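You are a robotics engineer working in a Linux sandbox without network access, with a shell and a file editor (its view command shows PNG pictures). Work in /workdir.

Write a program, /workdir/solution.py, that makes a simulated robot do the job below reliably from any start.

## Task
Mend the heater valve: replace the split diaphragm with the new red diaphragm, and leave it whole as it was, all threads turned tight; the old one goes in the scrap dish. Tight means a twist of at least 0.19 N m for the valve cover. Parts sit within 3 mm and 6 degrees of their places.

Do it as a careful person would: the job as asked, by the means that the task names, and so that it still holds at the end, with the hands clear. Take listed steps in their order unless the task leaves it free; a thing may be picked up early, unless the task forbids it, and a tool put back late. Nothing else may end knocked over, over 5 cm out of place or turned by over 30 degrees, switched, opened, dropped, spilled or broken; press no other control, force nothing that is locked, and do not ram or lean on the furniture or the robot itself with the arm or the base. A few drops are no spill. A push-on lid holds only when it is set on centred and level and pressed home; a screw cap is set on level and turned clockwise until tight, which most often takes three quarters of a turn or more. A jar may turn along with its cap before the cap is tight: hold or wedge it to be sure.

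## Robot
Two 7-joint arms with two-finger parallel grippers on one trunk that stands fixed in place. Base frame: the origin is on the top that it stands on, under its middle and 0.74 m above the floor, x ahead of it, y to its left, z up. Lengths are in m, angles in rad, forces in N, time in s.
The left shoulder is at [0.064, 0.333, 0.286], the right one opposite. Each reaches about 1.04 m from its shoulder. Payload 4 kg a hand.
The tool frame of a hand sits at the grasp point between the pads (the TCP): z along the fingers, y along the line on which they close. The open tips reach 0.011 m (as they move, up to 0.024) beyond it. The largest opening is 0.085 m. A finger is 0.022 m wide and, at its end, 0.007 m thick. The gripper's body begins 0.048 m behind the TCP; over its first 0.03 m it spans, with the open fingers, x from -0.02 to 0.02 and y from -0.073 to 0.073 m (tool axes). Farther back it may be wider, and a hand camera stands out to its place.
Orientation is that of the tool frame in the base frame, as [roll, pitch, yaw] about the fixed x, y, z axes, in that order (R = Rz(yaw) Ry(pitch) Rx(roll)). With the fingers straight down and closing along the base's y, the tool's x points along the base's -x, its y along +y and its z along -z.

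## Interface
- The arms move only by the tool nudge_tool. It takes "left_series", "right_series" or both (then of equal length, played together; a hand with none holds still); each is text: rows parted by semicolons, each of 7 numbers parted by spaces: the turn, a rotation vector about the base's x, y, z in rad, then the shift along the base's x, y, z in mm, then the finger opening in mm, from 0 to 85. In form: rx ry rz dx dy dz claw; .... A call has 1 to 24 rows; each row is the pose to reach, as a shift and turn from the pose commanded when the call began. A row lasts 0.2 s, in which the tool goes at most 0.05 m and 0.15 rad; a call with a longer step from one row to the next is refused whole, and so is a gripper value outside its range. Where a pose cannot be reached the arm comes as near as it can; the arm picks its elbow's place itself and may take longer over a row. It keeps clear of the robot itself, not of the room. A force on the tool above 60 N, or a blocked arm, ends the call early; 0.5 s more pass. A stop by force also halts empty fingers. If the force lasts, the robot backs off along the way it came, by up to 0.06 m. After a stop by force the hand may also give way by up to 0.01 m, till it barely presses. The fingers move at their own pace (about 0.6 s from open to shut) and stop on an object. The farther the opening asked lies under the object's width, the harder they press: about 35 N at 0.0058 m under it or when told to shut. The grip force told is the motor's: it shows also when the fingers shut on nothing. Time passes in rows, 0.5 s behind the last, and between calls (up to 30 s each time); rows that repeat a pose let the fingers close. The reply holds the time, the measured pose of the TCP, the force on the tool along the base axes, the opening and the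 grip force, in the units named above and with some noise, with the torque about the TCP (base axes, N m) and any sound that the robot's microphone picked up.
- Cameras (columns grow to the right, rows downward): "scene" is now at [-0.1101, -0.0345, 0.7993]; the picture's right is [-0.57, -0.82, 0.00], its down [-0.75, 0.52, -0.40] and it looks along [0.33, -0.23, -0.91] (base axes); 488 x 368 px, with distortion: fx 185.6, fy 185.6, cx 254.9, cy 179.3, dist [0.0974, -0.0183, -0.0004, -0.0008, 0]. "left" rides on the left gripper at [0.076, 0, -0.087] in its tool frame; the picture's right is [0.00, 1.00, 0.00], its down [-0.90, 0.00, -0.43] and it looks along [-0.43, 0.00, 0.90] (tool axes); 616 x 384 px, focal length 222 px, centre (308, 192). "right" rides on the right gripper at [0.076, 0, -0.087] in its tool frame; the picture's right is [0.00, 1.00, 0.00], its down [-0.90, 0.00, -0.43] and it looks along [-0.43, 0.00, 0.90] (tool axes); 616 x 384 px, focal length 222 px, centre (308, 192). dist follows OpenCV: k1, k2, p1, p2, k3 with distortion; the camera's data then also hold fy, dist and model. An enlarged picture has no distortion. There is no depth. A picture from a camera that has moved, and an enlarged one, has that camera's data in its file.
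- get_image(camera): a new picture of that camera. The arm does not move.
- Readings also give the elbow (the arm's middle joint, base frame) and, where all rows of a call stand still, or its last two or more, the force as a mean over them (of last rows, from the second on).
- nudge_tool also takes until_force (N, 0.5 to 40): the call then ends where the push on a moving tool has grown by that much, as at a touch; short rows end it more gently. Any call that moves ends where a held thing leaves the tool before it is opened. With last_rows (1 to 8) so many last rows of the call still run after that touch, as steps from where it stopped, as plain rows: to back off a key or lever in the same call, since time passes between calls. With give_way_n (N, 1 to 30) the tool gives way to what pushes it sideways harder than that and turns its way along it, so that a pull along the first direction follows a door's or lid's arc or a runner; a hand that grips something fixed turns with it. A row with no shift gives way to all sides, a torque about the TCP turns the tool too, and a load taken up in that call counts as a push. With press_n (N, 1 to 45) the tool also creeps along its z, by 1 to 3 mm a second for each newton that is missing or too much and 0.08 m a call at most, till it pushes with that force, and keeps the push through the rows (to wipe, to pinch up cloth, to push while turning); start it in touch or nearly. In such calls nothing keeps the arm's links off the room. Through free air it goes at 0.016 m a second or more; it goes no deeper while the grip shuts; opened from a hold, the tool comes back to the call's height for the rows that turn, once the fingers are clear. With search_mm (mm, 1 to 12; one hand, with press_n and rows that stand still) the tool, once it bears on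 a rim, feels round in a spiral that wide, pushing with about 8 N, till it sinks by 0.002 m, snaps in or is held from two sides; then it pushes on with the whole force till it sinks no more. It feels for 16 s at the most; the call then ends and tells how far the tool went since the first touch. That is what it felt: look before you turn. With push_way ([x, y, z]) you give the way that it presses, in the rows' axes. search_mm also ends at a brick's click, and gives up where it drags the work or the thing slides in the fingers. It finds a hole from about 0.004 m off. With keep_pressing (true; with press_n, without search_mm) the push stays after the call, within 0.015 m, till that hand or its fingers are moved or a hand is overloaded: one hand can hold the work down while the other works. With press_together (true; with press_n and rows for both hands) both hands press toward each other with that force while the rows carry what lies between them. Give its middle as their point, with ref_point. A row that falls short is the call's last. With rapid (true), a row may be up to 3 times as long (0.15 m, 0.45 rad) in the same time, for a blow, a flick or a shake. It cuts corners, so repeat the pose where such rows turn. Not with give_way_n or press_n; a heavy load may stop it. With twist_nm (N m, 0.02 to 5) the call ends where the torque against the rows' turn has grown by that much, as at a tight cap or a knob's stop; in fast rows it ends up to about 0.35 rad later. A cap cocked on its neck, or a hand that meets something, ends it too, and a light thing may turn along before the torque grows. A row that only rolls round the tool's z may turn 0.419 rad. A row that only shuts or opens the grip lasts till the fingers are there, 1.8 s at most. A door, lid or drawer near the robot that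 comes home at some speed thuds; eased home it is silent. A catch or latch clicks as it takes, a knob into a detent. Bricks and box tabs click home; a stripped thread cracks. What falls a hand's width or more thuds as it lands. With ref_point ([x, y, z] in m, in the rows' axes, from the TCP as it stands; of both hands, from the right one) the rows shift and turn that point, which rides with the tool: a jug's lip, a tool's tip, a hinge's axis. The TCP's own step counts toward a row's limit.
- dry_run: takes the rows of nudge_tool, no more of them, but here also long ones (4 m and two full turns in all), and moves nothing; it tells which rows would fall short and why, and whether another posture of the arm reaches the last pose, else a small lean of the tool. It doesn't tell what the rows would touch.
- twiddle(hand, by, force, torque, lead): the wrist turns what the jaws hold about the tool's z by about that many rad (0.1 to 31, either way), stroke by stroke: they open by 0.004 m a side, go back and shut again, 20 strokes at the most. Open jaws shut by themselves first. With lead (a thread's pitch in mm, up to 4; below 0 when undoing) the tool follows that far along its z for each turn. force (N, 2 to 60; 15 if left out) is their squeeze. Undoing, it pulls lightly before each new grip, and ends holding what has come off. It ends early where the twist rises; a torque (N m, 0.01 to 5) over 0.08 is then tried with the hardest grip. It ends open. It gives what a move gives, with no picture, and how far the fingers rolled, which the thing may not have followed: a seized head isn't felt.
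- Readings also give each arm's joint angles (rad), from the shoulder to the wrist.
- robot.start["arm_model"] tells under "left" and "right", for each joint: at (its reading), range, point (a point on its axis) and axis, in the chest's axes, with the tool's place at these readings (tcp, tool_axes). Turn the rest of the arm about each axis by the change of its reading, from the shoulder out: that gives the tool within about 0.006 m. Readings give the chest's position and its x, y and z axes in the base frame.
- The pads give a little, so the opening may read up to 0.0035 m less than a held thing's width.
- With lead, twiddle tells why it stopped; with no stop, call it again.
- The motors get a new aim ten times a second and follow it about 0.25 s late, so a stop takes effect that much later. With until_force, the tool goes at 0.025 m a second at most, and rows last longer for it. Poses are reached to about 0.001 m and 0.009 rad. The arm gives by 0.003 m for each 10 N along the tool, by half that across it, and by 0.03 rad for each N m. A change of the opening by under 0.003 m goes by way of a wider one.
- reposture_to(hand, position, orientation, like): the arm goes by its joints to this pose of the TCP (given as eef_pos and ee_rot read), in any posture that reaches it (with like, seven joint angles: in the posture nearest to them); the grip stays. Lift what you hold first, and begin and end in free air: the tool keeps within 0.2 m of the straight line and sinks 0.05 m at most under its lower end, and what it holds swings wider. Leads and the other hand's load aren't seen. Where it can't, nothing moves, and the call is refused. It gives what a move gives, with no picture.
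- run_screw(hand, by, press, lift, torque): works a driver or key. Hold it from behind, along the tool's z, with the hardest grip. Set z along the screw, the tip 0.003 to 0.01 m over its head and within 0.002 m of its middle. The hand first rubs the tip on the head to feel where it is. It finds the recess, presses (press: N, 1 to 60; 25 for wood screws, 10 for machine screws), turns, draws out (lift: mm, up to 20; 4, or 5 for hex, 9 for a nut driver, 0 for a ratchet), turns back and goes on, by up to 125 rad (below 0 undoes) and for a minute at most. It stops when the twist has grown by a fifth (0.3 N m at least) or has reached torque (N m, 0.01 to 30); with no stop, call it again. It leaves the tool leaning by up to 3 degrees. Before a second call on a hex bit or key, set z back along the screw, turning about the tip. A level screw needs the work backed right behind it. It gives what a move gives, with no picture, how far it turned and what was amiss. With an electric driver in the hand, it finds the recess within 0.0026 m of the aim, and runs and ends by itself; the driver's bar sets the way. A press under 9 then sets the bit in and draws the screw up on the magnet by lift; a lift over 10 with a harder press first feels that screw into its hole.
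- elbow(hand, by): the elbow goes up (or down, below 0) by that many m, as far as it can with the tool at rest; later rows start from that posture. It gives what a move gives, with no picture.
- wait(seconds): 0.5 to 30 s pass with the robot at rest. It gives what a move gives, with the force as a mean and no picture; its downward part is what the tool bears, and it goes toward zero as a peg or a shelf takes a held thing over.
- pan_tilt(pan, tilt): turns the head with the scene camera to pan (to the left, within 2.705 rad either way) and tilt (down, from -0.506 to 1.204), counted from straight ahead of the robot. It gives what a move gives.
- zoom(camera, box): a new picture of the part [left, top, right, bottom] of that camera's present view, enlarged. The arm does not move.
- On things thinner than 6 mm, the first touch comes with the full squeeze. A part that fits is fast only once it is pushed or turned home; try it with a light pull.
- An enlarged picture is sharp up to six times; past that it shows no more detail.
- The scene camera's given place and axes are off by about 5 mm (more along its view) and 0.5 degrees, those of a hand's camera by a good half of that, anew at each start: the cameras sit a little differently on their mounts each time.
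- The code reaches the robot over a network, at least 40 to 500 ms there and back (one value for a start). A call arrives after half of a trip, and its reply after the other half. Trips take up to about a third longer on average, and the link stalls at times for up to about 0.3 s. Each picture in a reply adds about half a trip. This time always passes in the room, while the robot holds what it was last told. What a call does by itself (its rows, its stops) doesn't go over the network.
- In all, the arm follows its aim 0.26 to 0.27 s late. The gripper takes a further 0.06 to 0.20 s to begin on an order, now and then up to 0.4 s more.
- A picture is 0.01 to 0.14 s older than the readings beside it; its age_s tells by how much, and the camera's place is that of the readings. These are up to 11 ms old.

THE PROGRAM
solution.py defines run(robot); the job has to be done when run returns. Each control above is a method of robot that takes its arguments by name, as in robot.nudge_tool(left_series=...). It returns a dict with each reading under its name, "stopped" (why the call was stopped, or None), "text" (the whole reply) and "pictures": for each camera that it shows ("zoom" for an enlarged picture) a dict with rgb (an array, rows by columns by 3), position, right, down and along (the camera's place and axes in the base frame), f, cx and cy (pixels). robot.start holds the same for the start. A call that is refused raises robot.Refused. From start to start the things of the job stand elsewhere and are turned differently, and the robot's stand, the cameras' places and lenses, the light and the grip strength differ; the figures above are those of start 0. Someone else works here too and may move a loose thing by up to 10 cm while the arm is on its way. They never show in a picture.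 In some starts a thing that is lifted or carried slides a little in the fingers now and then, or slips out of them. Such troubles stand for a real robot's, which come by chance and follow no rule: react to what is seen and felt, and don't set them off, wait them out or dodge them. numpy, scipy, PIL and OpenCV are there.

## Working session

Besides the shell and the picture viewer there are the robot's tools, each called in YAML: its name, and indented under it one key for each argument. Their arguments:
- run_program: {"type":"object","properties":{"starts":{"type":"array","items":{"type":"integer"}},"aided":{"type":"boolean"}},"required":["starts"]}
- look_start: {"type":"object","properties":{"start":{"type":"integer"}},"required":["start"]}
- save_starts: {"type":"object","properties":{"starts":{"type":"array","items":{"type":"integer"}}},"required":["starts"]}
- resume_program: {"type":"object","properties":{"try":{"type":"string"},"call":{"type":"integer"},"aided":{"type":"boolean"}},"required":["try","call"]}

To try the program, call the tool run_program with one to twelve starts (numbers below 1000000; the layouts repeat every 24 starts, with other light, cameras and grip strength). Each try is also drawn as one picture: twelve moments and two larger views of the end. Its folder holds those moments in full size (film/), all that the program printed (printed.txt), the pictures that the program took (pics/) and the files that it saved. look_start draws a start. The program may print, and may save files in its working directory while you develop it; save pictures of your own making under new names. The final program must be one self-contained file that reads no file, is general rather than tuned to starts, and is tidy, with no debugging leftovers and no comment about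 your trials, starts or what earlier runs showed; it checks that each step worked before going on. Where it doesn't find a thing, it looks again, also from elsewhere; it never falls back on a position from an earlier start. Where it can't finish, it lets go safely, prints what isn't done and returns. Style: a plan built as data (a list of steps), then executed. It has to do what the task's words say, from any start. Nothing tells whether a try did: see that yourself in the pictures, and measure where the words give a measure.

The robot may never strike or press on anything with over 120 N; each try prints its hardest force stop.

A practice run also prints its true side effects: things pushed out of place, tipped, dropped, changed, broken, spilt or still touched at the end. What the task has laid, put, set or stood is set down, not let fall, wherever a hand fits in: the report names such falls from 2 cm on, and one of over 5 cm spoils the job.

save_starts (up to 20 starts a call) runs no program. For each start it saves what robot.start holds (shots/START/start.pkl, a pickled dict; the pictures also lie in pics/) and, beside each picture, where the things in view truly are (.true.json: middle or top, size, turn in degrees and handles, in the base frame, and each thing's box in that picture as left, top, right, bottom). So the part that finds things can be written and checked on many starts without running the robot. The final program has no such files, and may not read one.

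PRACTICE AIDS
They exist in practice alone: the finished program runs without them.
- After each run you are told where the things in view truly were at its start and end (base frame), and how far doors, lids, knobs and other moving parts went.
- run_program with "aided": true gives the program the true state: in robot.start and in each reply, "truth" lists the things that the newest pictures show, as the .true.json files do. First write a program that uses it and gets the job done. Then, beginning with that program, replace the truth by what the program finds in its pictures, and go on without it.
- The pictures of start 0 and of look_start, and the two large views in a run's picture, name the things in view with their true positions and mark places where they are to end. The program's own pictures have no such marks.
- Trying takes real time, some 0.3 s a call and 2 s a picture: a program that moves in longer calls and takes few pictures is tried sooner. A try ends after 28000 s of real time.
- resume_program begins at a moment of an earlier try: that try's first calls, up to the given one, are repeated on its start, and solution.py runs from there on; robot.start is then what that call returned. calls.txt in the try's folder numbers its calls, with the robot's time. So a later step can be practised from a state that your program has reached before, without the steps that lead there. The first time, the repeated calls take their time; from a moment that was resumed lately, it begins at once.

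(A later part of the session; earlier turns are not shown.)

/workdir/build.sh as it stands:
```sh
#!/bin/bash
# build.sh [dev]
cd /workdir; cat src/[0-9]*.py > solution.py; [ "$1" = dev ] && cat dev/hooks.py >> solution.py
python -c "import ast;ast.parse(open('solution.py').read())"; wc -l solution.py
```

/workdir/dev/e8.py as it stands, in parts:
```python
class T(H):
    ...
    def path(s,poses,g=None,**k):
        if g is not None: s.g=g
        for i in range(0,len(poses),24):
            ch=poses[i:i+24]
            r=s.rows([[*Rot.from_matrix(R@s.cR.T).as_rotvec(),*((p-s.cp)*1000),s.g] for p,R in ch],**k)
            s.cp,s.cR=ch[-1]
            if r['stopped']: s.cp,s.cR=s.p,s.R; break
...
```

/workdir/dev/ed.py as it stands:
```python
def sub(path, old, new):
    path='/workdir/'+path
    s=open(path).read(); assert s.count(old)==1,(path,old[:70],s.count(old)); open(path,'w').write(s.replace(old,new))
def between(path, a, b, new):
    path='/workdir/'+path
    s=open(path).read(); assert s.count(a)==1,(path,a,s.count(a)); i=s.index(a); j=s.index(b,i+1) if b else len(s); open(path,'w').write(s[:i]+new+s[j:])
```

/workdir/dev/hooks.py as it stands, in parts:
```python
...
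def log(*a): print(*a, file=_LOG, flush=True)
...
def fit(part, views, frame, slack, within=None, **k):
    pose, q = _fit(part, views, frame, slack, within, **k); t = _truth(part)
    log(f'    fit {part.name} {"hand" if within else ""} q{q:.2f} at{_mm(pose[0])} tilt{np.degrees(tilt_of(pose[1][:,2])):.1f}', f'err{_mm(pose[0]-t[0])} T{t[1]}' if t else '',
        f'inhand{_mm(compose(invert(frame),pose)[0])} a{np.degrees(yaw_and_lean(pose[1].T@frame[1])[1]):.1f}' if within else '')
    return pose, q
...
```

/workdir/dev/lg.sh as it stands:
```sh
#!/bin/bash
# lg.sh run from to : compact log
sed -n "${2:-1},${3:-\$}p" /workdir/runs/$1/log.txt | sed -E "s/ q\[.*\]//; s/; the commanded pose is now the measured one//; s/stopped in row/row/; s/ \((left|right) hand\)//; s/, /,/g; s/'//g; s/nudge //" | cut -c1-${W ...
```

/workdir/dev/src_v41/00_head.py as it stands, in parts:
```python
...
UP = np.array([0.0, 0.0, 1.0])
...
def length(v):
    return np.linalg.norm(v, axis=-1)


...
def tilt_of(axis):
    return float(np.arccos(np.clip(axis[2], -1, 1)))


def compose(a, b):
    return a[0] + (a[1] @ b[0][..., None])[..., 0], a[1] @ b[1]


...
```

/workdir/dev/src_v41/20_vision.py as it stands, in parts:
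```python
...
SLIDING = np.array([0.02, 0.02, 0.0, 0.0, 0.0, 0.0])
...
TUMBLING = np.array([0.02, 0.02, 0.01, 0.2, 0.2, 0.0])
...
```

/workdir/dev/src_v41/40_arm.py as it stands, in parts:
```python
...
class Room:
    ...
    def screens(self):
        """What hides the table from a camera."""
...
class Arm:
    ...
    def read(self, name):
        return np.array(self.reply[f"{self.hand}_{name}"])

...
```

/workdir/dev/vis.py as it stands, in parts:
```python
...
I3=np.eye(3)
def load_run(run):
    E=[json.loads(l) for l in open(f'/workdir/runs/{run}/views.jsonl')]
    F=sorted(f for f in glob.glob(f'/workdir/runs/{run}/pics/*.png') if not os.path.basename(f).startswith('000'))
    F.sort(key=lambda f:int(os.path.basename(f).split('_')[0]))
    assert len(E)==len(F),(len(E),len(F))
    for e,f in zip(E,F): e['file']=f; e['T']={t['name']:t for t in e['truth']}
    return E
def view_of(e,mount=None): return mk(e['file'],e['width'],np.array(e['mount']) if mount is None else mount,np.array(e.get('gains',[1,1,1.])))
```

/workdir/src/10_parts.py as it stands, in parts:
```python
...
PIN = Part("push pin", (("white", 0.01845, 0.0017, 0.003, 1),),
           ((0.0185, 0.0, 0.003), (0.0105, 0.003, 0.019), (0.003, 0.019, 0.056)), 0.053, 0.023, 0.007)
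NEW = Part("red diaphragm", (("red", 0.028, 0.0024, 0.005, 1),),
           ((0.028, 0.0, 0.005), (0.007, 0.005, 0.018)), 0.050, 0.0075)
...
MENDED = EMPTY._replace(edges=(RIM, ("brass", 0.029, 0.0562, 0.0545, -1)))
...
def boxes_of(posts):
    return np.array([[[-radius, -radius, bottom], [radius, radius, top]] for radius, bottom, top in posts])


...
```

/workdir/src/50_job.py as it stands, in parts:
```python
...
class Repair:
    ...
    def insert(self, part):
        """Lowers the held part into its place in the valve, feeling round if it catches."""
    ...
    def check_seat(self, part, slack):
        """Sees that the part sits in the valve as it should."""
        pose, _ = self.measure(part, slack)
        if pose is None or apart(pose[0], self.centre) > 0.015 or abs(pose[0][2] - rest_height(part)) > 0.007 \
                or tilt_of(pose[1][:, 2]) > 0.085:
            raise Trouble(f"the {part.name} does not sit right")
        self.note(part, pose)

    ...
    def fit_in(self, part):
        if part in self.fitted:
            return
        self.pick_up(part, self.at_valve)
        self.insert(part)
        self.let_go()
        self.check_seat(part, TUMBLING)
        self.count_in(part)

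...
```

```bash
cd /workdir; cat > /tmp/p5.py <<'E'
import sys,re; sys.path.insert(0,'/workdir/dev')
from vis import *
from multiprocessing import Pool
runs=sorted(os.path.basename(os.path.dirname(f)) for f in glob.glob('/workdir/runs/0[34]*/views.jsonl'))
def one(run):
    try: E=load_run(run)
    except AssertionError: return []
    L=open(f'/workdir/runs/{run}/log.txt').read().split('\n'); out=[]; step=''
    for i,l in enumerate(L):
        if l.startswith('=='): step=l
        if (l.startswith('    fit valve  q') and 'fit the push' in step or l.startswith('    fit red diaphragm  q') and 'fit the red' in step) and 'zoom' in L[i-1]:
            n=int(L[i-1].split()[0]); e=[e for e in E if e['n']==n][0]; T=e['T'].get('red diaphragm')
            if not T or not 0.05<T['centre'][2]<0.07: continue
            v=view_of(e); tool=[np.array(x) for x in e['tool']]
            if e['held']: v.screens['c']=(compose(tool,[np.array(x) for x in e['in_hand']]),boxes_of(PIN.posts))
            c=np.array(e['valve'])*[1,1,0]
            p1,q1=fit(NEW,[v],(c+0.05*UP,I3),SLIDING); p2,q2=fit(MENDED,[v],(c,I3),SLIDING); p3,q3=fit(NEW,[v],(c+0.05*UP,I3),TUMBLING)
            out.append((T['tilt'],bool(e['held']),round(float(q1),2),round(float(q2),2),round(float(1000*apart(p1[0],p2[0])),1),round(float(np.degrees(tilt_of(p3[1][:,2]))),1),run,n))
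    return out
def apart(a,b): return length((a-b)[:2])
if __name__=='__main__':
    with Pool(2) as p: R=sum(p.map(one,runs),[])
    for held in (False,True):
        A=np.array([r[2:6] for r in R if r[0]<=1 and r[1]==held]); print('held',held,len(A)); print(np.percentile(A,[0,3,10,50,90,97,100],axis=0).round(2))
    seen=set()
    for r in R:
        if r[0]>1 and (r[0],r[6],r[3]//0.05) not in seen: seen.add((r[0],r[6],r[3]//0.05)); print(r)
E
python3 /tmp/p5.py
```

```text
held False 76
[[0.55 0.7  0.2  0.3 ]
 [0.59 0.72 0.32 0.7 ]
 [0.65 0.76 0.5  0.8 ]
 [0.81 0.83 0.8  2.25]
 [0.91 0.92 1.15 4.4 ]
 [0.93 0.93 1.2  5.57]
 [0.97 0.97 1.4  7.3 ]]
held True 58
[[ 0.4   0.55  0.2   0.2 ]
 [ 0.49  0.57  0.3   0.71]
 [ 0.55  0.59  0.6   1.67]
 [ 0.68  0.74  0.9   4.1 ]
 [ 0.83  0.85  1.1  11.42]
 [ 0.9   0.91  1.2  15.76]
 [ 0.92  0.97  1.3  22.5 ]]
(7, True, 0.5, 0.33, 4.3, 6.3, '041_start91', 192)
(5, True, 0.69, 0.59, 0.8, 8.3, '042_start74', 162)
(6, True, 0.82, 0.49, 1.0, 8.6, '042_start78', 171)
(6, True, 0.73, 0.5, 0.9, 10.0, '042_start84', 204)
(6, True, 0.88, 0.5, 1.1, 7.6, '042_start91', 167)
(4, True, 0.55, 0.61, 0.3, 5.7, '042_start91', 192)
```

```bash
cd /workdir; python3 - <<'E'
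import sys; sys.path.insert(0,'dev')
from ed import sub
p='src/50_job.py'
sub(p,"        self.check_seat(part, TUMBLING)\n","""        # The rim hides too much of the diaphragm to judge its tilt, which shows in that of the pin.
        self.check_seat(part, SLIDING if part is NEW else TUMBLING)
""")
E
dev/lg.sh 042_start78 | awk '/slipped out/{p=1} p' | head -130 | cut -c1-170
```

```text
!! Trouble(the red diaphragm slipped out of the fingers) [fit_in,_insert,insert,approach,travel,play]
  361 l x2  t676.2 p[337.9,333.3,143.1] y25 l9.9 F[-0.1,-0.7,0.2] M[0.0,0.0,0.0]  w0.0537 g0.0 
  362 l x3  t677.5 p[338.1,334.2,170.7] y25 l9.8 F[0.1,-0.4,0.0] M[0.02,0.02,-0.02]  w0.0537 g0.1 
== fit the red diaphragm
  363 l x24  t683.2 p[334.7,331.5,171.0] y-142 l9.7 F[-0.9,-0.1,0.1] M[0.0,-0.03,-0.02]  w0.0537 g0.0 
  364 l x2  t684.4 p[335.1,331.0,123.4] y-142 l9.7 F[-0.2,-0.4,0.4] M[0.01,0.02,-0.02]  w0.0537 g0.0 
  365 zoom left
    fit red diaphragm  q0.98 at[324.9,323.5,17.0] tilt35.4 err[1.9,0.5,12.0] T143 
  366 l x24  t690.6 p[328.8,326.9,148.0] y21 l4.0 F[0.4,-0.8,0.6] M[0.02,0.0,0.02]  w0.0537 g0.0 
  367 l x15  t694.4 p[325.0,323.5,147.6] y128 l0.2 F[0.0,-1.9,-0.2] M[0.0,0.01,0.01]  w0.0537 g0.1 
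  368 zoom left
    fit red diaphragm  q0.95 at[324.5,323.5,17.2] tilt36.0 err[1.5,0.5,12.2] T143 
    fit red diaphragm  q0.95 at[324.5,323.5,17.2] tilt36.0 err[1.5,0.5,12.2] T143 
  369 l x11  t698.4 p[334.6,335.5,86.7] y178 l0.8 F[-0.2,-0.4,-0.2] M[-0.01,0.03,0.0]  w0.0537 g0.0 
  370 zoom left
    fit red diaphragm  q0.94 at[324.6,323.6,16.8] tilt36.0 err[1.6,0.6,11.8] T143 
  371 l x24  t704.6 p[328.7,328.9,147.8] y29 l0.3 F[-0.2,-0.9,-0.4] M[-0.01,0.02,0.03]  w0.0537 g0.1 
  372 l x17  t708.8 p[324.4,323.2,148.0] y-90 l-0.1 F[0.0,0.6,-0.3] M[-0.03,-0.02,0.01]  w0.0537 g0.0 
  373 zoom left
    fit red diaphragm  q0.94 at[324.6,323.5,16.7] tilt35.7 err[1.6,0.5,11.7] T143 
    fit red diaphragm  q0.94 at[324.6,323.5,16.7] tilt35.7 err[1.6,0.5,11.7] T143 
!! Trouble(there is no clear way) [fit_in,_pick,pick_up,close_on,travel]
  374 l x2  t711.1 p[324.4,323.2,148.0] y-90 l-0.1 F[0.1,0.1,-0.5] M[-0.01,-0.03,-0.01]  w0.0537 g0.0 
  375 l x3  t712.5 p[324.5,324.2,170.9] y-90 l-0.1 F[0.3,0.5,0.0] M[0.01,0.01,0.02]  w0.0537 g0.2 
== fit the red diaphragm
  376 l x6  t714.6 p[269.4,214.8,181.6] y-116 l28.6 F[0.1,0.2,0.3] M[0.01,-0.03,-0.02]  w0.0856 g0.1 
  377 l x1  t715.6 p[272.4,214.3,180.2] y-116 l28.6 F[0.3,-0.6,0.3] M[-0.03,0.03,0.01]  w0.0856 g0.0 
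  378 get_image left
  379 l x24  t721.9 p[364.6,384.6,250.9] y34 l28.7 F[-1.0,0.2,0.6] M[-0.04,0.0,-0.04]  w0.0856 g0.1 
  380 l x8  t724.3 p[367.0,437.4,179.1] y70 l28.8 F[-0.4,-0.1,1.2] M[0.01,-0.02,0.0]  w0.0856 g0.0 
  381 l x1  t725.3 p[365.9,437.4,181.2] y70 l28.5 F[0.0,-0.3,0.2] M[0.01,-0.01,-0.01]  w0.0856 g0.0 
  382 get_image left
  383 l x9  t728.6 p[250.4,419.8,182.7] y128 l28.9 F[-0.3,0.4,0.7] M[0.01,0.0,-0.03]  w0.0856 g0.0 
  384 l x1  t729.6 p[250.4,420.1,179.8] y127 l28.4 F[0.4,0.2,-0.6] M[0.0,0.01,-0.01]  w0.0856 g0.2 
  385 get_image left
    solid red diaphragm s0.78 at[327.5,325.3,20.7] axis[-0.5  -0.35 -0.79] tilt142 mid[323.0,322.1,13.6] T[0.323,0.323,0.014] 143 1s
  386 l x11  t735.2 p[338.1,364.3,119.2] y70 l28.3 F[-0.2,0.0,-0.3] M[-0.02,0.02,-0.02]  w0.0856 g0.0 
  387 l x1  t736.2 p[339.9,363.8,121.6] y70 l28.6 F[0.0,0.2,-0.1] M[-0.01,-0.01,0.03]  w0.0856 g0.1 
  388 zoom left
  389 l x18  t741.1 p[324.0,324.4,129.5] y-30 l5.9 F[0.7,-0.2,0.4] M[0.0,0.03,0.02]  w0.0856 g0.0 
  390 zoom left
  391 l x13  t745.1 p[306.3,284.4,121.9] y-116 l28.8 F[0.7,0.3,-0.3] M[0.02,0.0,-0.03]  w0.0856 g0.1 
  392 zoom left
    solid red diaphragm s0.88 at[327.8,325.9,21.4] axis[-0.54 -0.33 -0.77] tilt140 mid[322.9,322.9,14.5] T[0.323,0.323,0.014] 143 1s
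  393 get_image left
    free_place red diaphragm -> [0.35 0.61 0.  ] 0.7s
  394 l x8  t750.8 p[327.3,324.6,99.2] y-149 l-2.8 F[-0.8,0.6,0.0] M[0.03,0.02,-0.04]  w0.0763 g0.0 
  395 l x18 {until_force: 5} t755.2 p[327.8,325.1,29.4] y-149 l-2.8 F[0.9,0.1,-0.2] M[0.02,0.03,-0.03]  w0.0763 g0.0 
  396 l x2  t757.3 p[328.1,325.1,29.9] y-149 l-3.0 F[-0.3,0.2,0.3] M[-0.03,0.01,0.01]  w0.0564 g20.8 
  397 l x6 {until_force: 9} t759.3 p[328.2,325.7,42.7] y-149 l-3.0 F[0.5,0.2,-0.2] M[-0.02,-0.03,0.02]  w0.0564 g21.1 
  398 l x1  t760.2 p[328.0,325.8,48.1] y-149 l-3.0 F[0.3,0.2,-0.8] M[0.02,0.01,-0.02] foot[334.9,330.2,17.4] w0.0564 g20.7 
  399 get_image left
    free_place red diaphragm -> [ 0.33 -0.03  0.  ] 1.6s
  400 l x24  t768.6 p[363.9,99.0,166.3] y-150 l-21.9 F[-0.6,0.9,0.2] M[-0.03,0.01,0.02] foot[362.0,97.9,134.6] w0.0564 g20.4 
  401 l x17  t772.8 p[334.6,-28.3,48.8] y-157 l-25.6 F[0.1,-0.5,-0.2] M[-0.02,0.01,-0.05] foot[330.6,-29.8,17.3] w0.0564 g20.5 
  402 l x24 {until_force: 3} t775.6 p[335.2,-28.3,33.9] y-157 l-25.6 F[-0.4,-0.5,0.6] M[0.01,0.01,-0.03] foot[331.2,-29.8,2.4] w0.0564 g20.4 STOP row 10: the force on the
    lower -0.045 -> 0.002411691177741461 0.0s
  403 l x2  t777.1 p[335.2,-28.3,33.9] y-157 l-25.6 F[0.3,-0.6,0.1] M[0.02,-0.02,-0.02]  w0.0785 g0.0 
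  404 l x5  t778.9 p[335.1,-28.7,75.8] y-157 l-25.6 F[0.3,0.8,-0.2] M[0.01,-0.01,0.04]  w0.0785 g0.0 
  405 l x15  t783.4 p[220.6,-85.4,181.5] y-153 l28.4 F[0.5,0.1,-0.6] M[0.03,-0.03,0.01]  w0.085 g0.0 
  406 get_image left
  407 get_image left
  408 l x24  t791.6 p[231.2,146.0,180.6] y13 l28.5 F[0.6,-0.4,0.4] M[0.01,-0.01,-0.03]  w0.085 g0.0 
  409 l x9  t794.2 p[360.4,87.3,181.7] y76 l28.3 F[-1.2,0.9,0.3] M[-0.01,0.01,-0.01]  w0.085 g0.0 
  410 get_image left
    solid red diaphragm s0.90 at[306.0,-44.9,18.2] axis[ 0.33  0.35 -0.87] tilt151 mid[309.0,-41.7,10.4] T[0.308,-0.042,0.01] 152 1s
  411 l x7  t799.1 p[309.8,-0.4,116.9] y87 l28.5 F[0.5,0.4,0.5] M[0.0,-0.02,-0.01]  w0.085 g0.0 
  412 zoom left
  413 l x13  t803.1 p[351.1,-42.4,118.8] y1 l28.5 F[0.1,-0.9,0.1] M[0.01,0.05,-0.06]  w0.085 g0.2 
  414 zoom left
  415 zoom left
    solid red diaphragm s0.93 at[305.9,-44.8,18.2] axis[ 0.36  0.33 -0.87] tilt151 mid[309.1,-41.8,10.4] T[0.308,-0.042,0.01] 152 1s
  416 get_image left
    free_place red diaphragm -> [0.35 0.61 0.  ] 0.9s
  417 l x23  t812.6 p[309.5,-41.1,95.1] y-137 l-26.0 F[-0.4,0.4,1.7] M[0.04,0.01,0.0]  w0.076 g0.0 
  418 l x18 {until_force: 5} t816.9 p[308.8,-40.9,24.1] y-137 l-25.9 F[0.7,-0.1,0.0] M[-0.03,0.01,0.0]  w0.076 g0.0 
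  419 l x2  t818.5 p[309.6,-41.3,25.1] y-137 l-25.9 F[0.6,-0.3,-0.6] M[0.01,0.0,0.01]  w0.0561 g20.4 
  420 l x6 {until_force: 9} t820.5 p[309.9,-41.4,37.5] y-137 l-25.9 F[-0.4,-0.3,0.2] M[0.0,-0.04,0.01]  w0.0561 g20.9 
  421 l x1  t821.5 p[310.0,-40.9,45.8] y-137 l-25.9 F[0.1,0.8,0.4] M[-0.01,0.02,-0.01] foot[297.5,-52.5,18.3] w0.0561 g20.7 
  422 get_image left
    free_place red diaphragm -> [0.35 0.61 0.  ] 0.8s
  423 l x24  t828.3 p[415.0,72.0,250.2] y-118 l-19.1 F[0.4,-0.5,0.3] M[0.0,0.03,0.03] foot[408.7,59.8,220.8] w0.0561 g20.8 
  424 l x24  t833.9 p[483.3,331.6,333.3] y-81 l-6.5 F[-0.7,-0.2,0.4] M[0.02,0.0,0.0] foot[484.3,324.7,301.7] w0.0561 g20.8 
  425 l x24  t839.5 p[408.0,542.9,201.8] y-50 l4.2 F[-1.0,0.3,-0.1] M[-0.02,0.02,-0.02] foot[408.7,542.2,169.4] w0.0561 g21.1 
  426 l x16  t843.4 p[350.0,608.7,50.4] y-38 l8.3 F[-0.2,0.5,0.0] M[0.01,0.02,-0.01] foot[348.9,609.5,18.0] w0.0561 g21.2 
  427 l x24 {until_force: 3} t846.1 p[350.9,608.6,35.7] y-38 l8.3 F[-0.2,-0.9,0.3] M[0.0,-0.02,-0.02] foot[349.8,609.3,3.3] w0.0561 g20.4 STOP row 10: the force on the to
    lower -0.045 -> 0.0033318129498756816 0.0s
  428 l x2  t847.5 p[351.1,608.8,35.7] y-38 l8.3 F[0.1,-0.5,0.0] M[0.01,-0.01,0.01]  w0.0787 g0.1 
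  429 l x5  t849.3 p[350.9,608.5,77.0] y-38 l8.3 F[-0.1,0.8,-0.6] M[0.0,0.0,-0.01]  w0.0787 g0.1 
  430 l x12  t852.6 p[360.3,488.8,181.4] y-85 l28.8 F[0.0,-0.2,-0.2] M[0.02,0.04,0.02]  w0.0848 g0.1 
  431 get_image left
  432 l x24  t858.9 p[439.1,660.6,192.4] y30 l23.2 F[-0.3,0.3,1.1] M[-0.02,-0.01,0.0]  w0.0848 g0.1 
  433 get_image left
  434 l x19  t864.1 p[236.4,654.2,181.6] y159 l29.0 F[0.0,0.1,0.8] M[-0.01,0.0,-0.03]  w0.0848 g0.0 
  435 get_image left
    solid red diaphragm s0.89 at[328.0,628.3,17.5] axis[ 0.33 -0.38 -0.86] tilt150 mid[331.0,624.9,9.7] T[0.33,0.626,0.01] 152 1s
  436 l x5  t868.4 p[290.0,638.9,118.8] y162 l28.7 F[-0.2,-1.0,-0.3] M[0.01,0.02,-0.02]  w0.0848 g0.0 
  437 l x1  t869.4 p[289.3,639.5,117.1] y162 l28.8 F[0.3,-0.2,0.4] M[0.03,0.02,0.02]  w0.0848 g0.1 
  438 zoom left
  439 l x19  t874.5 p[365.5,649.5,115.4] y33 l28.5 F[1.2,-0.4,0.5] M[-0.02,0.05,0.0]  w0.0848 g0.1 
  440 l x1  t875.5 p[365.4,649.6,117.5] y33 l28.6 F[0.8,0.2,0.0] M[-0.01,0.02,0.01]  w0.0848 g0.0 
  441 zoom left
  442 l x18  t880.5 p[335.1,582.7,116.6] y-81 l28.9 F[-0.7,0.5,-0.1] M[0.02,0.01,0.0]  w0.0848 g0.0 
  443 l x1  t881.5 p[336.2,585.0,116.5] y-81 l28.5 F[0.1,0.5,0.9] M[0.0,0.01,-0.01]  w0.0848 g0.1 
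  444 zoom left
    solid red diaphragm s0.95 at[327.9,628.8,18.3] axis[ 0.34 -0.34 -0.87] tilt151 mid[331.0,625.7,10.5] T[0.33,0.626,0.01] 152 1s
  445 get_image left
    free_place red diaphragm -> [0.45 0.59 0.  ] 0.8s
  446 l x6  t886.4 p[332.8,625.7,95.4] y-45 l25.9 F[0.2,-0.1,0.5] M[0.0,0.0,-0.01]  w0.076 g0.0 
  447 l x18 {until_force: 5} t890.8 p[332.5,626.1,26.7] y-45 l25.9 F[-0.5,-0.3,0.4] M[-0.01,0.01,-0.06]  w0.076 g0.0 
  448 l x2  t892.7 p[332.6,626.1,26.8] y-45 l25.8 F[-0.1,-0.4,0.0] M[0.03,0.0,-0.01]  w0.0566 g20.6 
  449 l x6 {until_force: 9} t894.7 p[332.3,626.5,37.9] y-45 l25.8 F[-0.5,0.2,-0.2] M[-0.01,-0.02,-0.03]  w0.0566 g20.6 
  450 l x1  t895.7 p[332.3,626.5,37.8] y-45 l25.9 F[-0.1,0.3,0.2] M[0.03,-0.01,0.06] foot[313.6,645.2,25.0] w0.0566 g20.3 
  451 get_image left
    free_place red diaphragm -> [0.53 0.59 0.  ] 0.9s
  452 l x21  t902.1 p[528.0,599.4,48.4] y-67 l-54.8 F[0.5,0.4,0.9] M[-0.04,-0.02,-0.01] foot[531.3,591.7,20.2] w0.0566 g20.8 
  453 l x1  t903.1 p[526.5,598.0,47.8] y-67 l-54.5 F[-0.1,-0.1,-0.3] M[-0.02,0.02,-0.02] foot[529.7,590.4,19.5] w0.0566 g21.0 
  454 l x24 {until_force: 3} t905.7 p[527.2,597.4,33.7] y-67 l-54.1 F[0.0,-0.4,-0.4] M[0.02,0.01,0.01] foot[530.2,590.0,5.4] w0.0566 g20.8 STOP row 9: the force on the to
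    lower -0.045 -> 0.005391323524708461 0.0s
  455 l x2  t907.3 p[527.2,597.4,33.7] y-67 l-54.1 F[0.9,-0.5,0.9] M[-0.03,-0.01,-0.01]  w0.0788 g0.1 
  456 l x5  t909.1 p[526.5,597.8,73.7] y-67 l-54.1 F[1.0,-0.8,-1.2] M[0.0,-0.01,0.02]  w0.0788 g0.1 
  457 l x17  t913.7 p[619.9,508.0,181.4] y-43 l28.7 F[0.5,-0.3,0.4] M[-0.01,0.01,-0.01]  w0.085 g0.1 
  458 get_image left
  459 l x18  t919.5 p[576.8,632.4,208.9] y43 l11.3 F[-0.2,-0.3,0.6] M[0.03,0.01,0.0]  w0.085 g0.0 
  460 get_image left
  461 l x16  t924.2 p[431.5,661.4,181.9] y143 l28.7 F[-0.6,-0.4,0.0] M[0.03,-0.01,0.05]  w0.085 g0.0 
  462 get_image left
    solid red diaphragm s0.90 at[523.8,614.0,1.0] axis[-0.05 -0.    1.  ] tilt3 mid[523.3,614.0,10.0] T[0.523,0.614,0.009] 0 1s
  463 l x6  t929.1 p[486.3,637.5,112.0] y146 l28.7 F[-1.2,0.6,0.3] M[0.02,-0.01,-0.02]  w0.085 g0.1 
  464 l x1  t930.1 p[488.6,638.5,112.4] y146 l28.6 F[0.4,-0.3,-0.5] M[0.01,0.0,-0.04]  w0.085 g0.1 
```

```bash
cd /workdir; ./build.sh dev
```

```text
1801 solution.py
```

run_program:
  starts: [91,337,338,339,340,341,342,343,344,345,346,347]
  aided: true

```text
start 91: the program ran to its end; ended at 855 s after 446 calls; force stops 0; side effects: none; picture: runs/043_start91/film.png
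truly, at the start (base frame, m): heater valve middle [0.247, -0.363, 0.028], turned -105.0 degrees; red diaphragm middle [0.401, -0.276, 0.009], turned 150.0 degrees; push pin middle [0.247, -0.363, 0.081], turned -105.0 degrees; valve cover middle [0.247, -0.363, 0.072], turned -105.0 degrees; scrap top [0.384, -0.491, 0.004], turned -68.0 degrees; heater valve leaflet middle [0.452, -0.087, 0.133], turned -47.0 degrees; scrap dish middle [0.384, -0.491, 0.01], turned -68.0 degrees
truly, at the end (base frame, m): heater valve middle [0.247, -0.363, 0.028], turned -101.0 degrees; push pin middle [0.247, -0.363, 0.081], turned -93.0 degrees; valve cover middle [0.247, -0.363, 0.072], turned -45.0 degrees; split diaphragm middle [0.384, -0.49, 0.013], turned -140.0 degrees; scrap top [0.384, -0.491, 0.004], turned -68.0 degrees; scrap dish middle [0.384, -0.491, 0.01], turned -68.0 degrees; heater valve leaflet middle [0.452, -0.087, 0.133], turned -47.0 degrees
fit the red diaphragm: the red diaphragm is not between the fingers
screw the cover tight: the valve cover is not between the fingers
screw the cover tight: the valve cover is not between the fingers
screw the cover tight: the valve cover is not between the fingers
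screw the cover tight: the valve cover is not between the fingers
screw the cover tight: the valve cover is not between the fingers
screw the cover tight: the valve cover is not between the fingers
screw the cover tight: the valve cover is not between the fingers
screw the cover tight: the valve cover is not between the fingers
The valve is mended.

start 337: the program ran to its end; ended at 521 s after 245 calls; force stops 0; side effects: none; picture: runs/043_start337/film.png
truly, at the start (base frame, m): heater valve middle [0.354, -0.272, 0.028], turned -43.0 degrees; red diaphragm middle [0.159, -0.088, 0.017], turned -103.0 degrees; push pin middle [0.354, -0.272, 0.081], turned -43.0 degrees; valve cover middle [0.354, -0.272, 0.072], turned -43.0 degrees; scrap top [0.412, -0.454, 0.004], turned -37.0 degrees; heater valve leaflet middle [0.487, -0.122, 0.133], turned -47.0 degrees; scrap dish middle [0.412, -0.454, 0.01], turned -37.0 degrees
truly, at the end (base frame, m): heater valve middle [0.353, -0.272, 0.028], turned -41.0 degrees; red diaphragm middle [0.353, -0.272, 0.059], turned -163.0 degrees; push pin middle [0.353, -0.272, 0.081], turned -48.0 degrees; valve cover middle [0.353, -0.272, 0.072], turned 7.0 degrees; split diaphragm middle [0.412, -0.452, 0.013], turned -56.0 degrees; scrap top [0.412, -0.454, 0.004], turned -37.0 degrees; scrap dish middle [0.412, -0.454, 0.01], turned -37.0 degrees; heater valve leaflet middle [0.487, -0.122, 0.133], turned -47.0 degrees
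The valve is mended.

start 338: the program ran to its end; ended at 625 s after 268 calls; force stops 0; side effects: none; picture: runs/043_start338/film.png
truly, at the start (base frame, m): heater valve middle [0.263, -0.206, 0.028], turned -38.0 degrees; red diaphragm middle [0.077, -0.153, 0.017], turned -125.0 degrees; push pin middle [0.263, -0.206, 0.081], turned -38.0 degrees; valve cover middle [0.263, -0.206, 0.072], turned -38.0 degrees; scrap top [0.462, -0.15, 0.004], turned -3.0 degrees; heater valve leaflet middle [0.338, 0.103, 0.133], turned -7.0 degrees; scrap dish middle [0.462, -0.15, 0.01], turned -3.0 degrees
truly, at the end (base frame, m): heater valve middle [0.263, -0.207, 0.028], turned -37.0 degrees; red diaphragm middle [0.263, -0.207, 0.059], turned -178.0 degrees; push pin middle [0.263, -0.207, 0.081], turned -21.0 degrees; valve cover middle [0.263, -0.207, 0.072], turned 4.0 degrees; split diaphragm middle [0.462, -0.151, 0.013], turned -52.0 degrees; scrap top [0.462, -0.15, 0.004], turned -3.0 degrees; scrap dish middle [0.462, -0.15, 0.01], turned -3.0 degrees; heater valve leaflet middle [0.338, 0.103, 0.133], turned -7.0 degrees
fit the red diaphragm: the red diaphragm does not go in
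The valve is mended.

start 339: the program ran to its end; ended at 526 s after 254 calls; force stops 0; side effects: none; picture: runs/043_start339/film.png
truly, at the start (base frame, m): heater valve middle [0.459, -0.014, 0.028], turned 96.0 degrees; red diaphragm middle [0.45, -0.198, 0.017], turned -121.0 degrees; push pin middle [0.459, -0.014, 0.081], turned 96.0 degrees; valve cover middle [0.459, -0.014, 0.072], turned 96.0 degrees; scrap top [0.438, 0.169, 0.004], turned 85.0 degrees; scrap dish middle [0.438, 0.169, 0.01], turned 85.0 degrees; repair mat middle [0.404, -0.237, 0.004], turned 87.0 degrees; heater valve leaflet middle [0.179, -0.01, 0.133], turned 92.0 degrees
truly, at the end (base frame, m): heater valve middle [0.46, -0.014, 0.028], turned 96.0 degrees; red diaphragm middle [0.459, -0.014, 0.059], turned -103.0 degrees; push pin middle [0.459, -0.014, 0.081], turned 91.0 degrees; valve cover middle [0.46, -0.014, 0.072], turned 148.0 degrees; split diaphragm middle [0.438, 0.171, 0.013], turned 120.0 degrees; scrap top [0.438, 0.169, 0.004], turned 85.0 degrees; scrap dish middle [0.438, 0.169, 0.01], turned 85.0 degrees; heater valve leaflet middle [0.179, -0.01, 0.133], turned 92.0 degrees
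The valve is mended.

start 340: the program ran to its end; ended at 603 s after 277 calls; force stops 0; side effects: none; picture: runs/043_start340/film.png
truly, at the start (base frame, m): heater valve middle [0.183, 0.26, 0.028], turned -172.0 degrees; red diaphragm middle [0.277, 0.514, 0.017], turned -70.0 degrees; valve cover middle [0.183, 0.26, 0.072], turned -172.0 degrees; scrap top [0.066, 0.116, 0.004], turned -135.0 degrees; heater valve leaflet middle [0.323, 0.081, 0.133], turned -133.0 degrees; repair mat middle [0.3, 0.501, 0.004], turned -104.0 degrees
truly, at the end (base frame, m): heater valve middle [0.184, 0.26, 0.028], turned -176.0 degrees; push pin middle [0.185, 0.26, 0.081], turned -162.0 degrees; valve cover middle [0.184, 0.26, 0.072], turned -152.0 degrees; split diaphragm middle [0.064, 0.116, 0.013], turned -176.0 degrees; scrap top [0.066, 0.116, 0.004], turned -135.0 degrees; scrap dish middle [0.066, 0.116, 0.01], turned -135.0 degrees; heater valve leaflet middle [0.323, 0.081, 0.133], turned -133.0 degrees
The valve is mended.

start 341: the program ran to its end; ended at 522 s after 250 calls; force stops 0; side effects: none; picture: runs/043_start341/film.png
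truly, at the start (base frame, m): heater valve middle [0.298, 0.168, 0.028], turned 154.0 degrees; red diaphragm middle [0.467, 0.214, 0.017], turned -131.0 degrees; push pin middle [0.298, 0.168, 0.081], turned 154.0 degrees; valve cover middle [0.298, 0.168, 0.072], turned 154.0 degrees; scrap top [0.13, 0.159, 0.004], turned 170.0 degrees; heater valve leaflet middle [0.364, -0.104, 0.133], turned 161.0 degrees; repair mat middle [0.548, 0.234, 0.004], turned 177.0 degrees; scrap dish middle [0.13, 0.159, 0.01], turned 170.0 degrees
truly, at the end (base frame, m): heater valve middle [0.298, 0.168, 0.028], turned 154.0 degrees; push pin middle [0.297, 0.168, 0.081], turned 142.0 degrees; valve cover middle [0.298, 0.168, 0.072], turned -159.0 degrees; split diaphragm middle [0.13, 0.158, 0.013], turned 130.0 degrees; scrap top [0.13, 0.159, 0.004], turned 170.0 degrees; scrap dish middle [0.13, 0.159, 0.01], turned 170.0 degrees; heater valve leaflet middle [0.364, -0.104, 0.133], turned 161.0 degrees
The valve is mended.

start 342: the program ran to its end; ended at 527 s after 267 calls; force stops 0; side effects: none; picture: runs/043_start342/film.png
truly, at the start (base frame, m): heater valve middle [0.268, 0.286, 0.028], turned -134.0 degrees; red diaphragm middle [0.192, 0.424, 0.017], turned -80.0 degrees; push pin middle [0.268, 0.286, 0.081], turned -134.0 degrees; valve cover middle [0.268, 0.286, 0.072], turned -134.0 degrees; scrap top [0.203, 0.078, 0.004], turned -84.0 degrees; heater valve leaflet middle [0.455, 0.28, 0.133], turned -90.0 degrees; scrap dish middle [0.203, 0.078, 0.01], turned -84.0 degrees; repair mat middle [0.202, 0.511, 0.004], turned -82.0 degrees
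truly, at the end (base frame, m): heater valve middle [0.268, 0.286, 0.028], turned -134.0 degrees; valve cover middle [0.268, 0.286, 0.072], turned -78.0 degrees; split diaphragm middle [0.207, 0.077, 0.013], turned -180.0 degrees; scrap top [0.203, 0.078, 0.004], turned -84.0 degrees; scrap dish middle [0.203, 0.078, 0.01], turned -84.0 degrees; heater valve leaflet middle [0.455, 0.28, 0.133], turned -90.0 degrees
The valve is mended.

start 343: the program ran to its end; ended at 574 s after 288 calls; force stops 0; side effects: none; picture: runs/043_start343/film.png
truly, at the start (base frame, m): heater valve middle [0.338, -0.289, 0.028], turned -31.0 degrees; red diaphragm middle [0.251, -0.198, 0.015], turned 76.0 degrees; push pin middle [0.338, -0.289, 0.081], turned -31.0 degrees; valve cover middle [0.338, -0.289, 0.072], turned -31.0 degrees; scrap top [0.408, -0.471, 0.004], turned -42.0 degrees; heater valve leaflet middle [0.423, -0.078, 0.133], turned -51.0 degrees; scrap dish middle [0.408, -0.471, 0.01], turned -42.0 degrees
truly, at the end (base frame, m): heater valve middle [0.34, -0.287, 0.028], turned -30.0 degrees; red diaphragm middle [0.339, -0.288, 0.059], turned 54.0 degrees; push pin middle [0.339, -0.288, 0.081], turned -24.0 degrees; valve cover middle [0.34, -0.287, 0.072], turned 22.0 degrees; split diaphragm middle [0.412, -0.465, 0.013], turned -59.0 degrees; scrap top [0.412, -0.468, 0.004], turned -39.0 degrees; scrap dish middle [0.412, -0.468, 0.01], turned -39.0 degrees; heater valve leaflet middle [0.423, -0.078, 0.133], turned -51.0 degrees
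lay the split diaphragm in the scrap dish: the split diaphragm slipped out of the fingers
The valve is mended.

start 344: the program ran to its end; ended at 575 s after 259 calls; force stops 0; side effects: none; picture: runs/043_start344/film.png
truly, at the start (base frame, m): heater valve middle [0.279, 0.282, 0.028], turned -90.0 degrees; red diaphragm middle [0.165, 0.333, 0.009], turned 32.0 degrees; push pin middle [0.279, 0.282, 0.081], turned -90.0 degrees; valve cover middle [0.279, 0.282, 0.072], turned -90.0 degrees; scrap top [0.125, 0.087, 0.004], turned -87.0 degrees; heater valve leaflet middle [0.446, 0.206, 0.133], turned -91.0 degrees; repair mat middle [0.188, 0.507, 0.004], turned -99.0 degrees; scrap dish middle [0.125, 0.087, 0.01], turned -87.0 degrees
truly, at the end (base frame, m): heater valve middle [0.28, 0.281, 0.028], turned -90.0 degrees; valve cover middle [0.28, 0.281, 0.072], turned -98.0 degrees; split diaphragm middle [0.126, 0.087, 0.013], turned -114.0 degrees; scrap top [0.125, 0.086, 0.004], turned -87.0 degrees; scrap dish middle [0.125, 0.086, 0.01], turned -87.0 degrees; heater valve leaflet middle [0.446, 0.206, 0.133], turned -91.0 degrees
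The valve is mended.

start 345: the program ran to its end; ended at 518 s after 260 calls; force stops 0; side effects: none; picture: runs/043_start345/film.png
truly, at the start (base frame, m): heater valve middle [0.326, -0.252, 0.028], turned 5.0 degrees; red diaphragm middle [0.153, -0.219, 0.017], turned -8.0 degrees; push pin middle [0.326, -0.252, 0.081], turned 5.0 degrees; valve cover middle [0.326, -0.252, 0.072], turned 5.0 degrees; scrap top [0.414, -0.449, 0.004], turned -45.0 degrees; heater valve leaflet middle [0.479, -0.132, 0.133], turned -46.0 degrees; scrap dish middle [0.414, -0.449, 0.01], turned -45.0 degrees
truly, at the end (base frame, m): heater valve middle [0.326, -0.253, 0.028], turned 4.0 degrees; red diaphragm middle [0.326, -0.253, 0.059], turned -39.0 degrees; valve cover middle [0.326, -0.253, 0.072], turned 59.0 degrees; split diaphragm middle [0.415, -0.45, 0.013], turned -25.0 degrees; scrap top [0.414, -0.449, 0.004], turned -45.0 degrees; scrap dish middle [0.414, -0.449, 0.01], turned -45.0 degrees; heater valve leaflet middle [0.479, -0.132, 0.133], turned -46.0 degrees
The valve is mended.

start 346: the program ran to its end; ended at 561 s after 260 calls; force stops 0; side effects: none; picture: runs/043_start346/film.png
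truly, at the start (base frame, m): heater valve middle [0.286, 0.266, 0.028], turned -173.0 degrees; red diaphragm middle [0.247, 0.064, 0.009], turned -65.0 degrees; push pin middle [0.286, 0.266, 0.081], turned -173.0 degrees; valve cover middle [0.286, 0.266, 0.072], turned -173.0 degrees; scrap top [0.131, 0.139, 0.004], turned 171.0 degrees; heater valve leaflet middle [0.323, -0.098, 0.133], turned 177.0 degrees; repair mat middle [0.575, 0.171, 0.004], turned 151.0 degrees; scrap dish middle [0.131, 0.139, 0.01], turned 171.0 degrees
truly, at the end (base frame, m): heater valve middle [0.287, 0.266, 0.028], turned -173.0 degrees; red diaphragm middle [0.295, 0.216, 0.029], turned -148.0 degrees; push pin middle [0.391, 0.15, 0.028], turned 172.0 degrees; valve cover middle [0.451, 0.33, 0.027], turned 67.0 degrees; split diaphragm middle [0.13, 0.137, 0.013], turned 105.0 degrees; scrap top [0.131, 0.139, 0.004], turned 171.0 degrees; heater valve leaflet middle [0.323, -0.098, 0.133], turned 177.0 degrees; scrap dish middle [0.131, 0.139, 0.01], turned 171.0 degrees; repair mat middle [0.575, 0.171, 0.004], turned 151.0 degrees
fit the red diaphragm: the red diaphragm slipped out of the fingers
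fit the red diaphragm: there is no clear way
fit the red diaphragm: there is no clear way
fit the red diaphragm: there is no clear way
fit the red diaphragm: there is no clear way
fit the red diaphragm: there is no clear way
fit the red diaphragm: there is no clear way
fit the red diaphragm: there is no clear way
take the red diaphragm out again: there is no clear way
take the red diaphragm out again: there is no clear way
take the red diaphragm out again: there is no clear way
take the red diaphragm out again: there is no clear way
take the red diaphragm out again: there is no clear way
take the red diaphragm out again: there is no clear way
take the red diaphragm out again: there is no clear way
take the red diaphragm out again: there is no clear way
Not done: take the red diaphragm out again; fit the red diaphragm; fit the push pin; set the cover on; screw the cover tight; see that the split diaphragm is still in the dish; take the hand clear

start 347: the program ran to its end; ended at 680 s after 272 calls; force stops 0; side effects: none; picture: runs/043_start347/film.png
truly, at the start (base frame, m): heater valve middle [0.229, 0.304, 0.028], turned -88.0 degrees; red diaphragm middle [0.235, 0.481, 0.017], turned 39.0 degrees; push pin middle [0.229, 0.304, 0.081], turned -88.0 degrees; valve cover middle [0.229, 0.304, 0.072], turned -88.0 degrees; scrap top [0.13, 0.079, 0.004], turned -96.0 degrees; heater valve leaflet middle [0.43, 0.277, 0.133], turned -84.0 degrees; scrap dish middle [0.13, 0.079, 0.01], turned -96.0 degrees; repair mat middle [0.175, 0.49, 0.004], turned -90.0 degrees
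truly, at the end (base frame, m): heater valve middle [0.229, 0.304, 0.028], turned -89.0 degrees; valve cover middle [0.229, 0.304, 0.072], turned -75.0 degrees; split diaphragm middle [0.134, 0.085, 0.013], turned -148.0 degrees; scrap top [0.134, 0.085, 0.004], turned -95.0 degrees; scrap dish middle [0.134, 0.085, 0.01], turned -95.0 degrees; heater valve leaflet middle [0.43, 0.277, 0.133], turned -84.0 degrees
lay the split diaphragm in the scrap dish: the split diaphragm slipped out of the fingers
The valve is mended.
```

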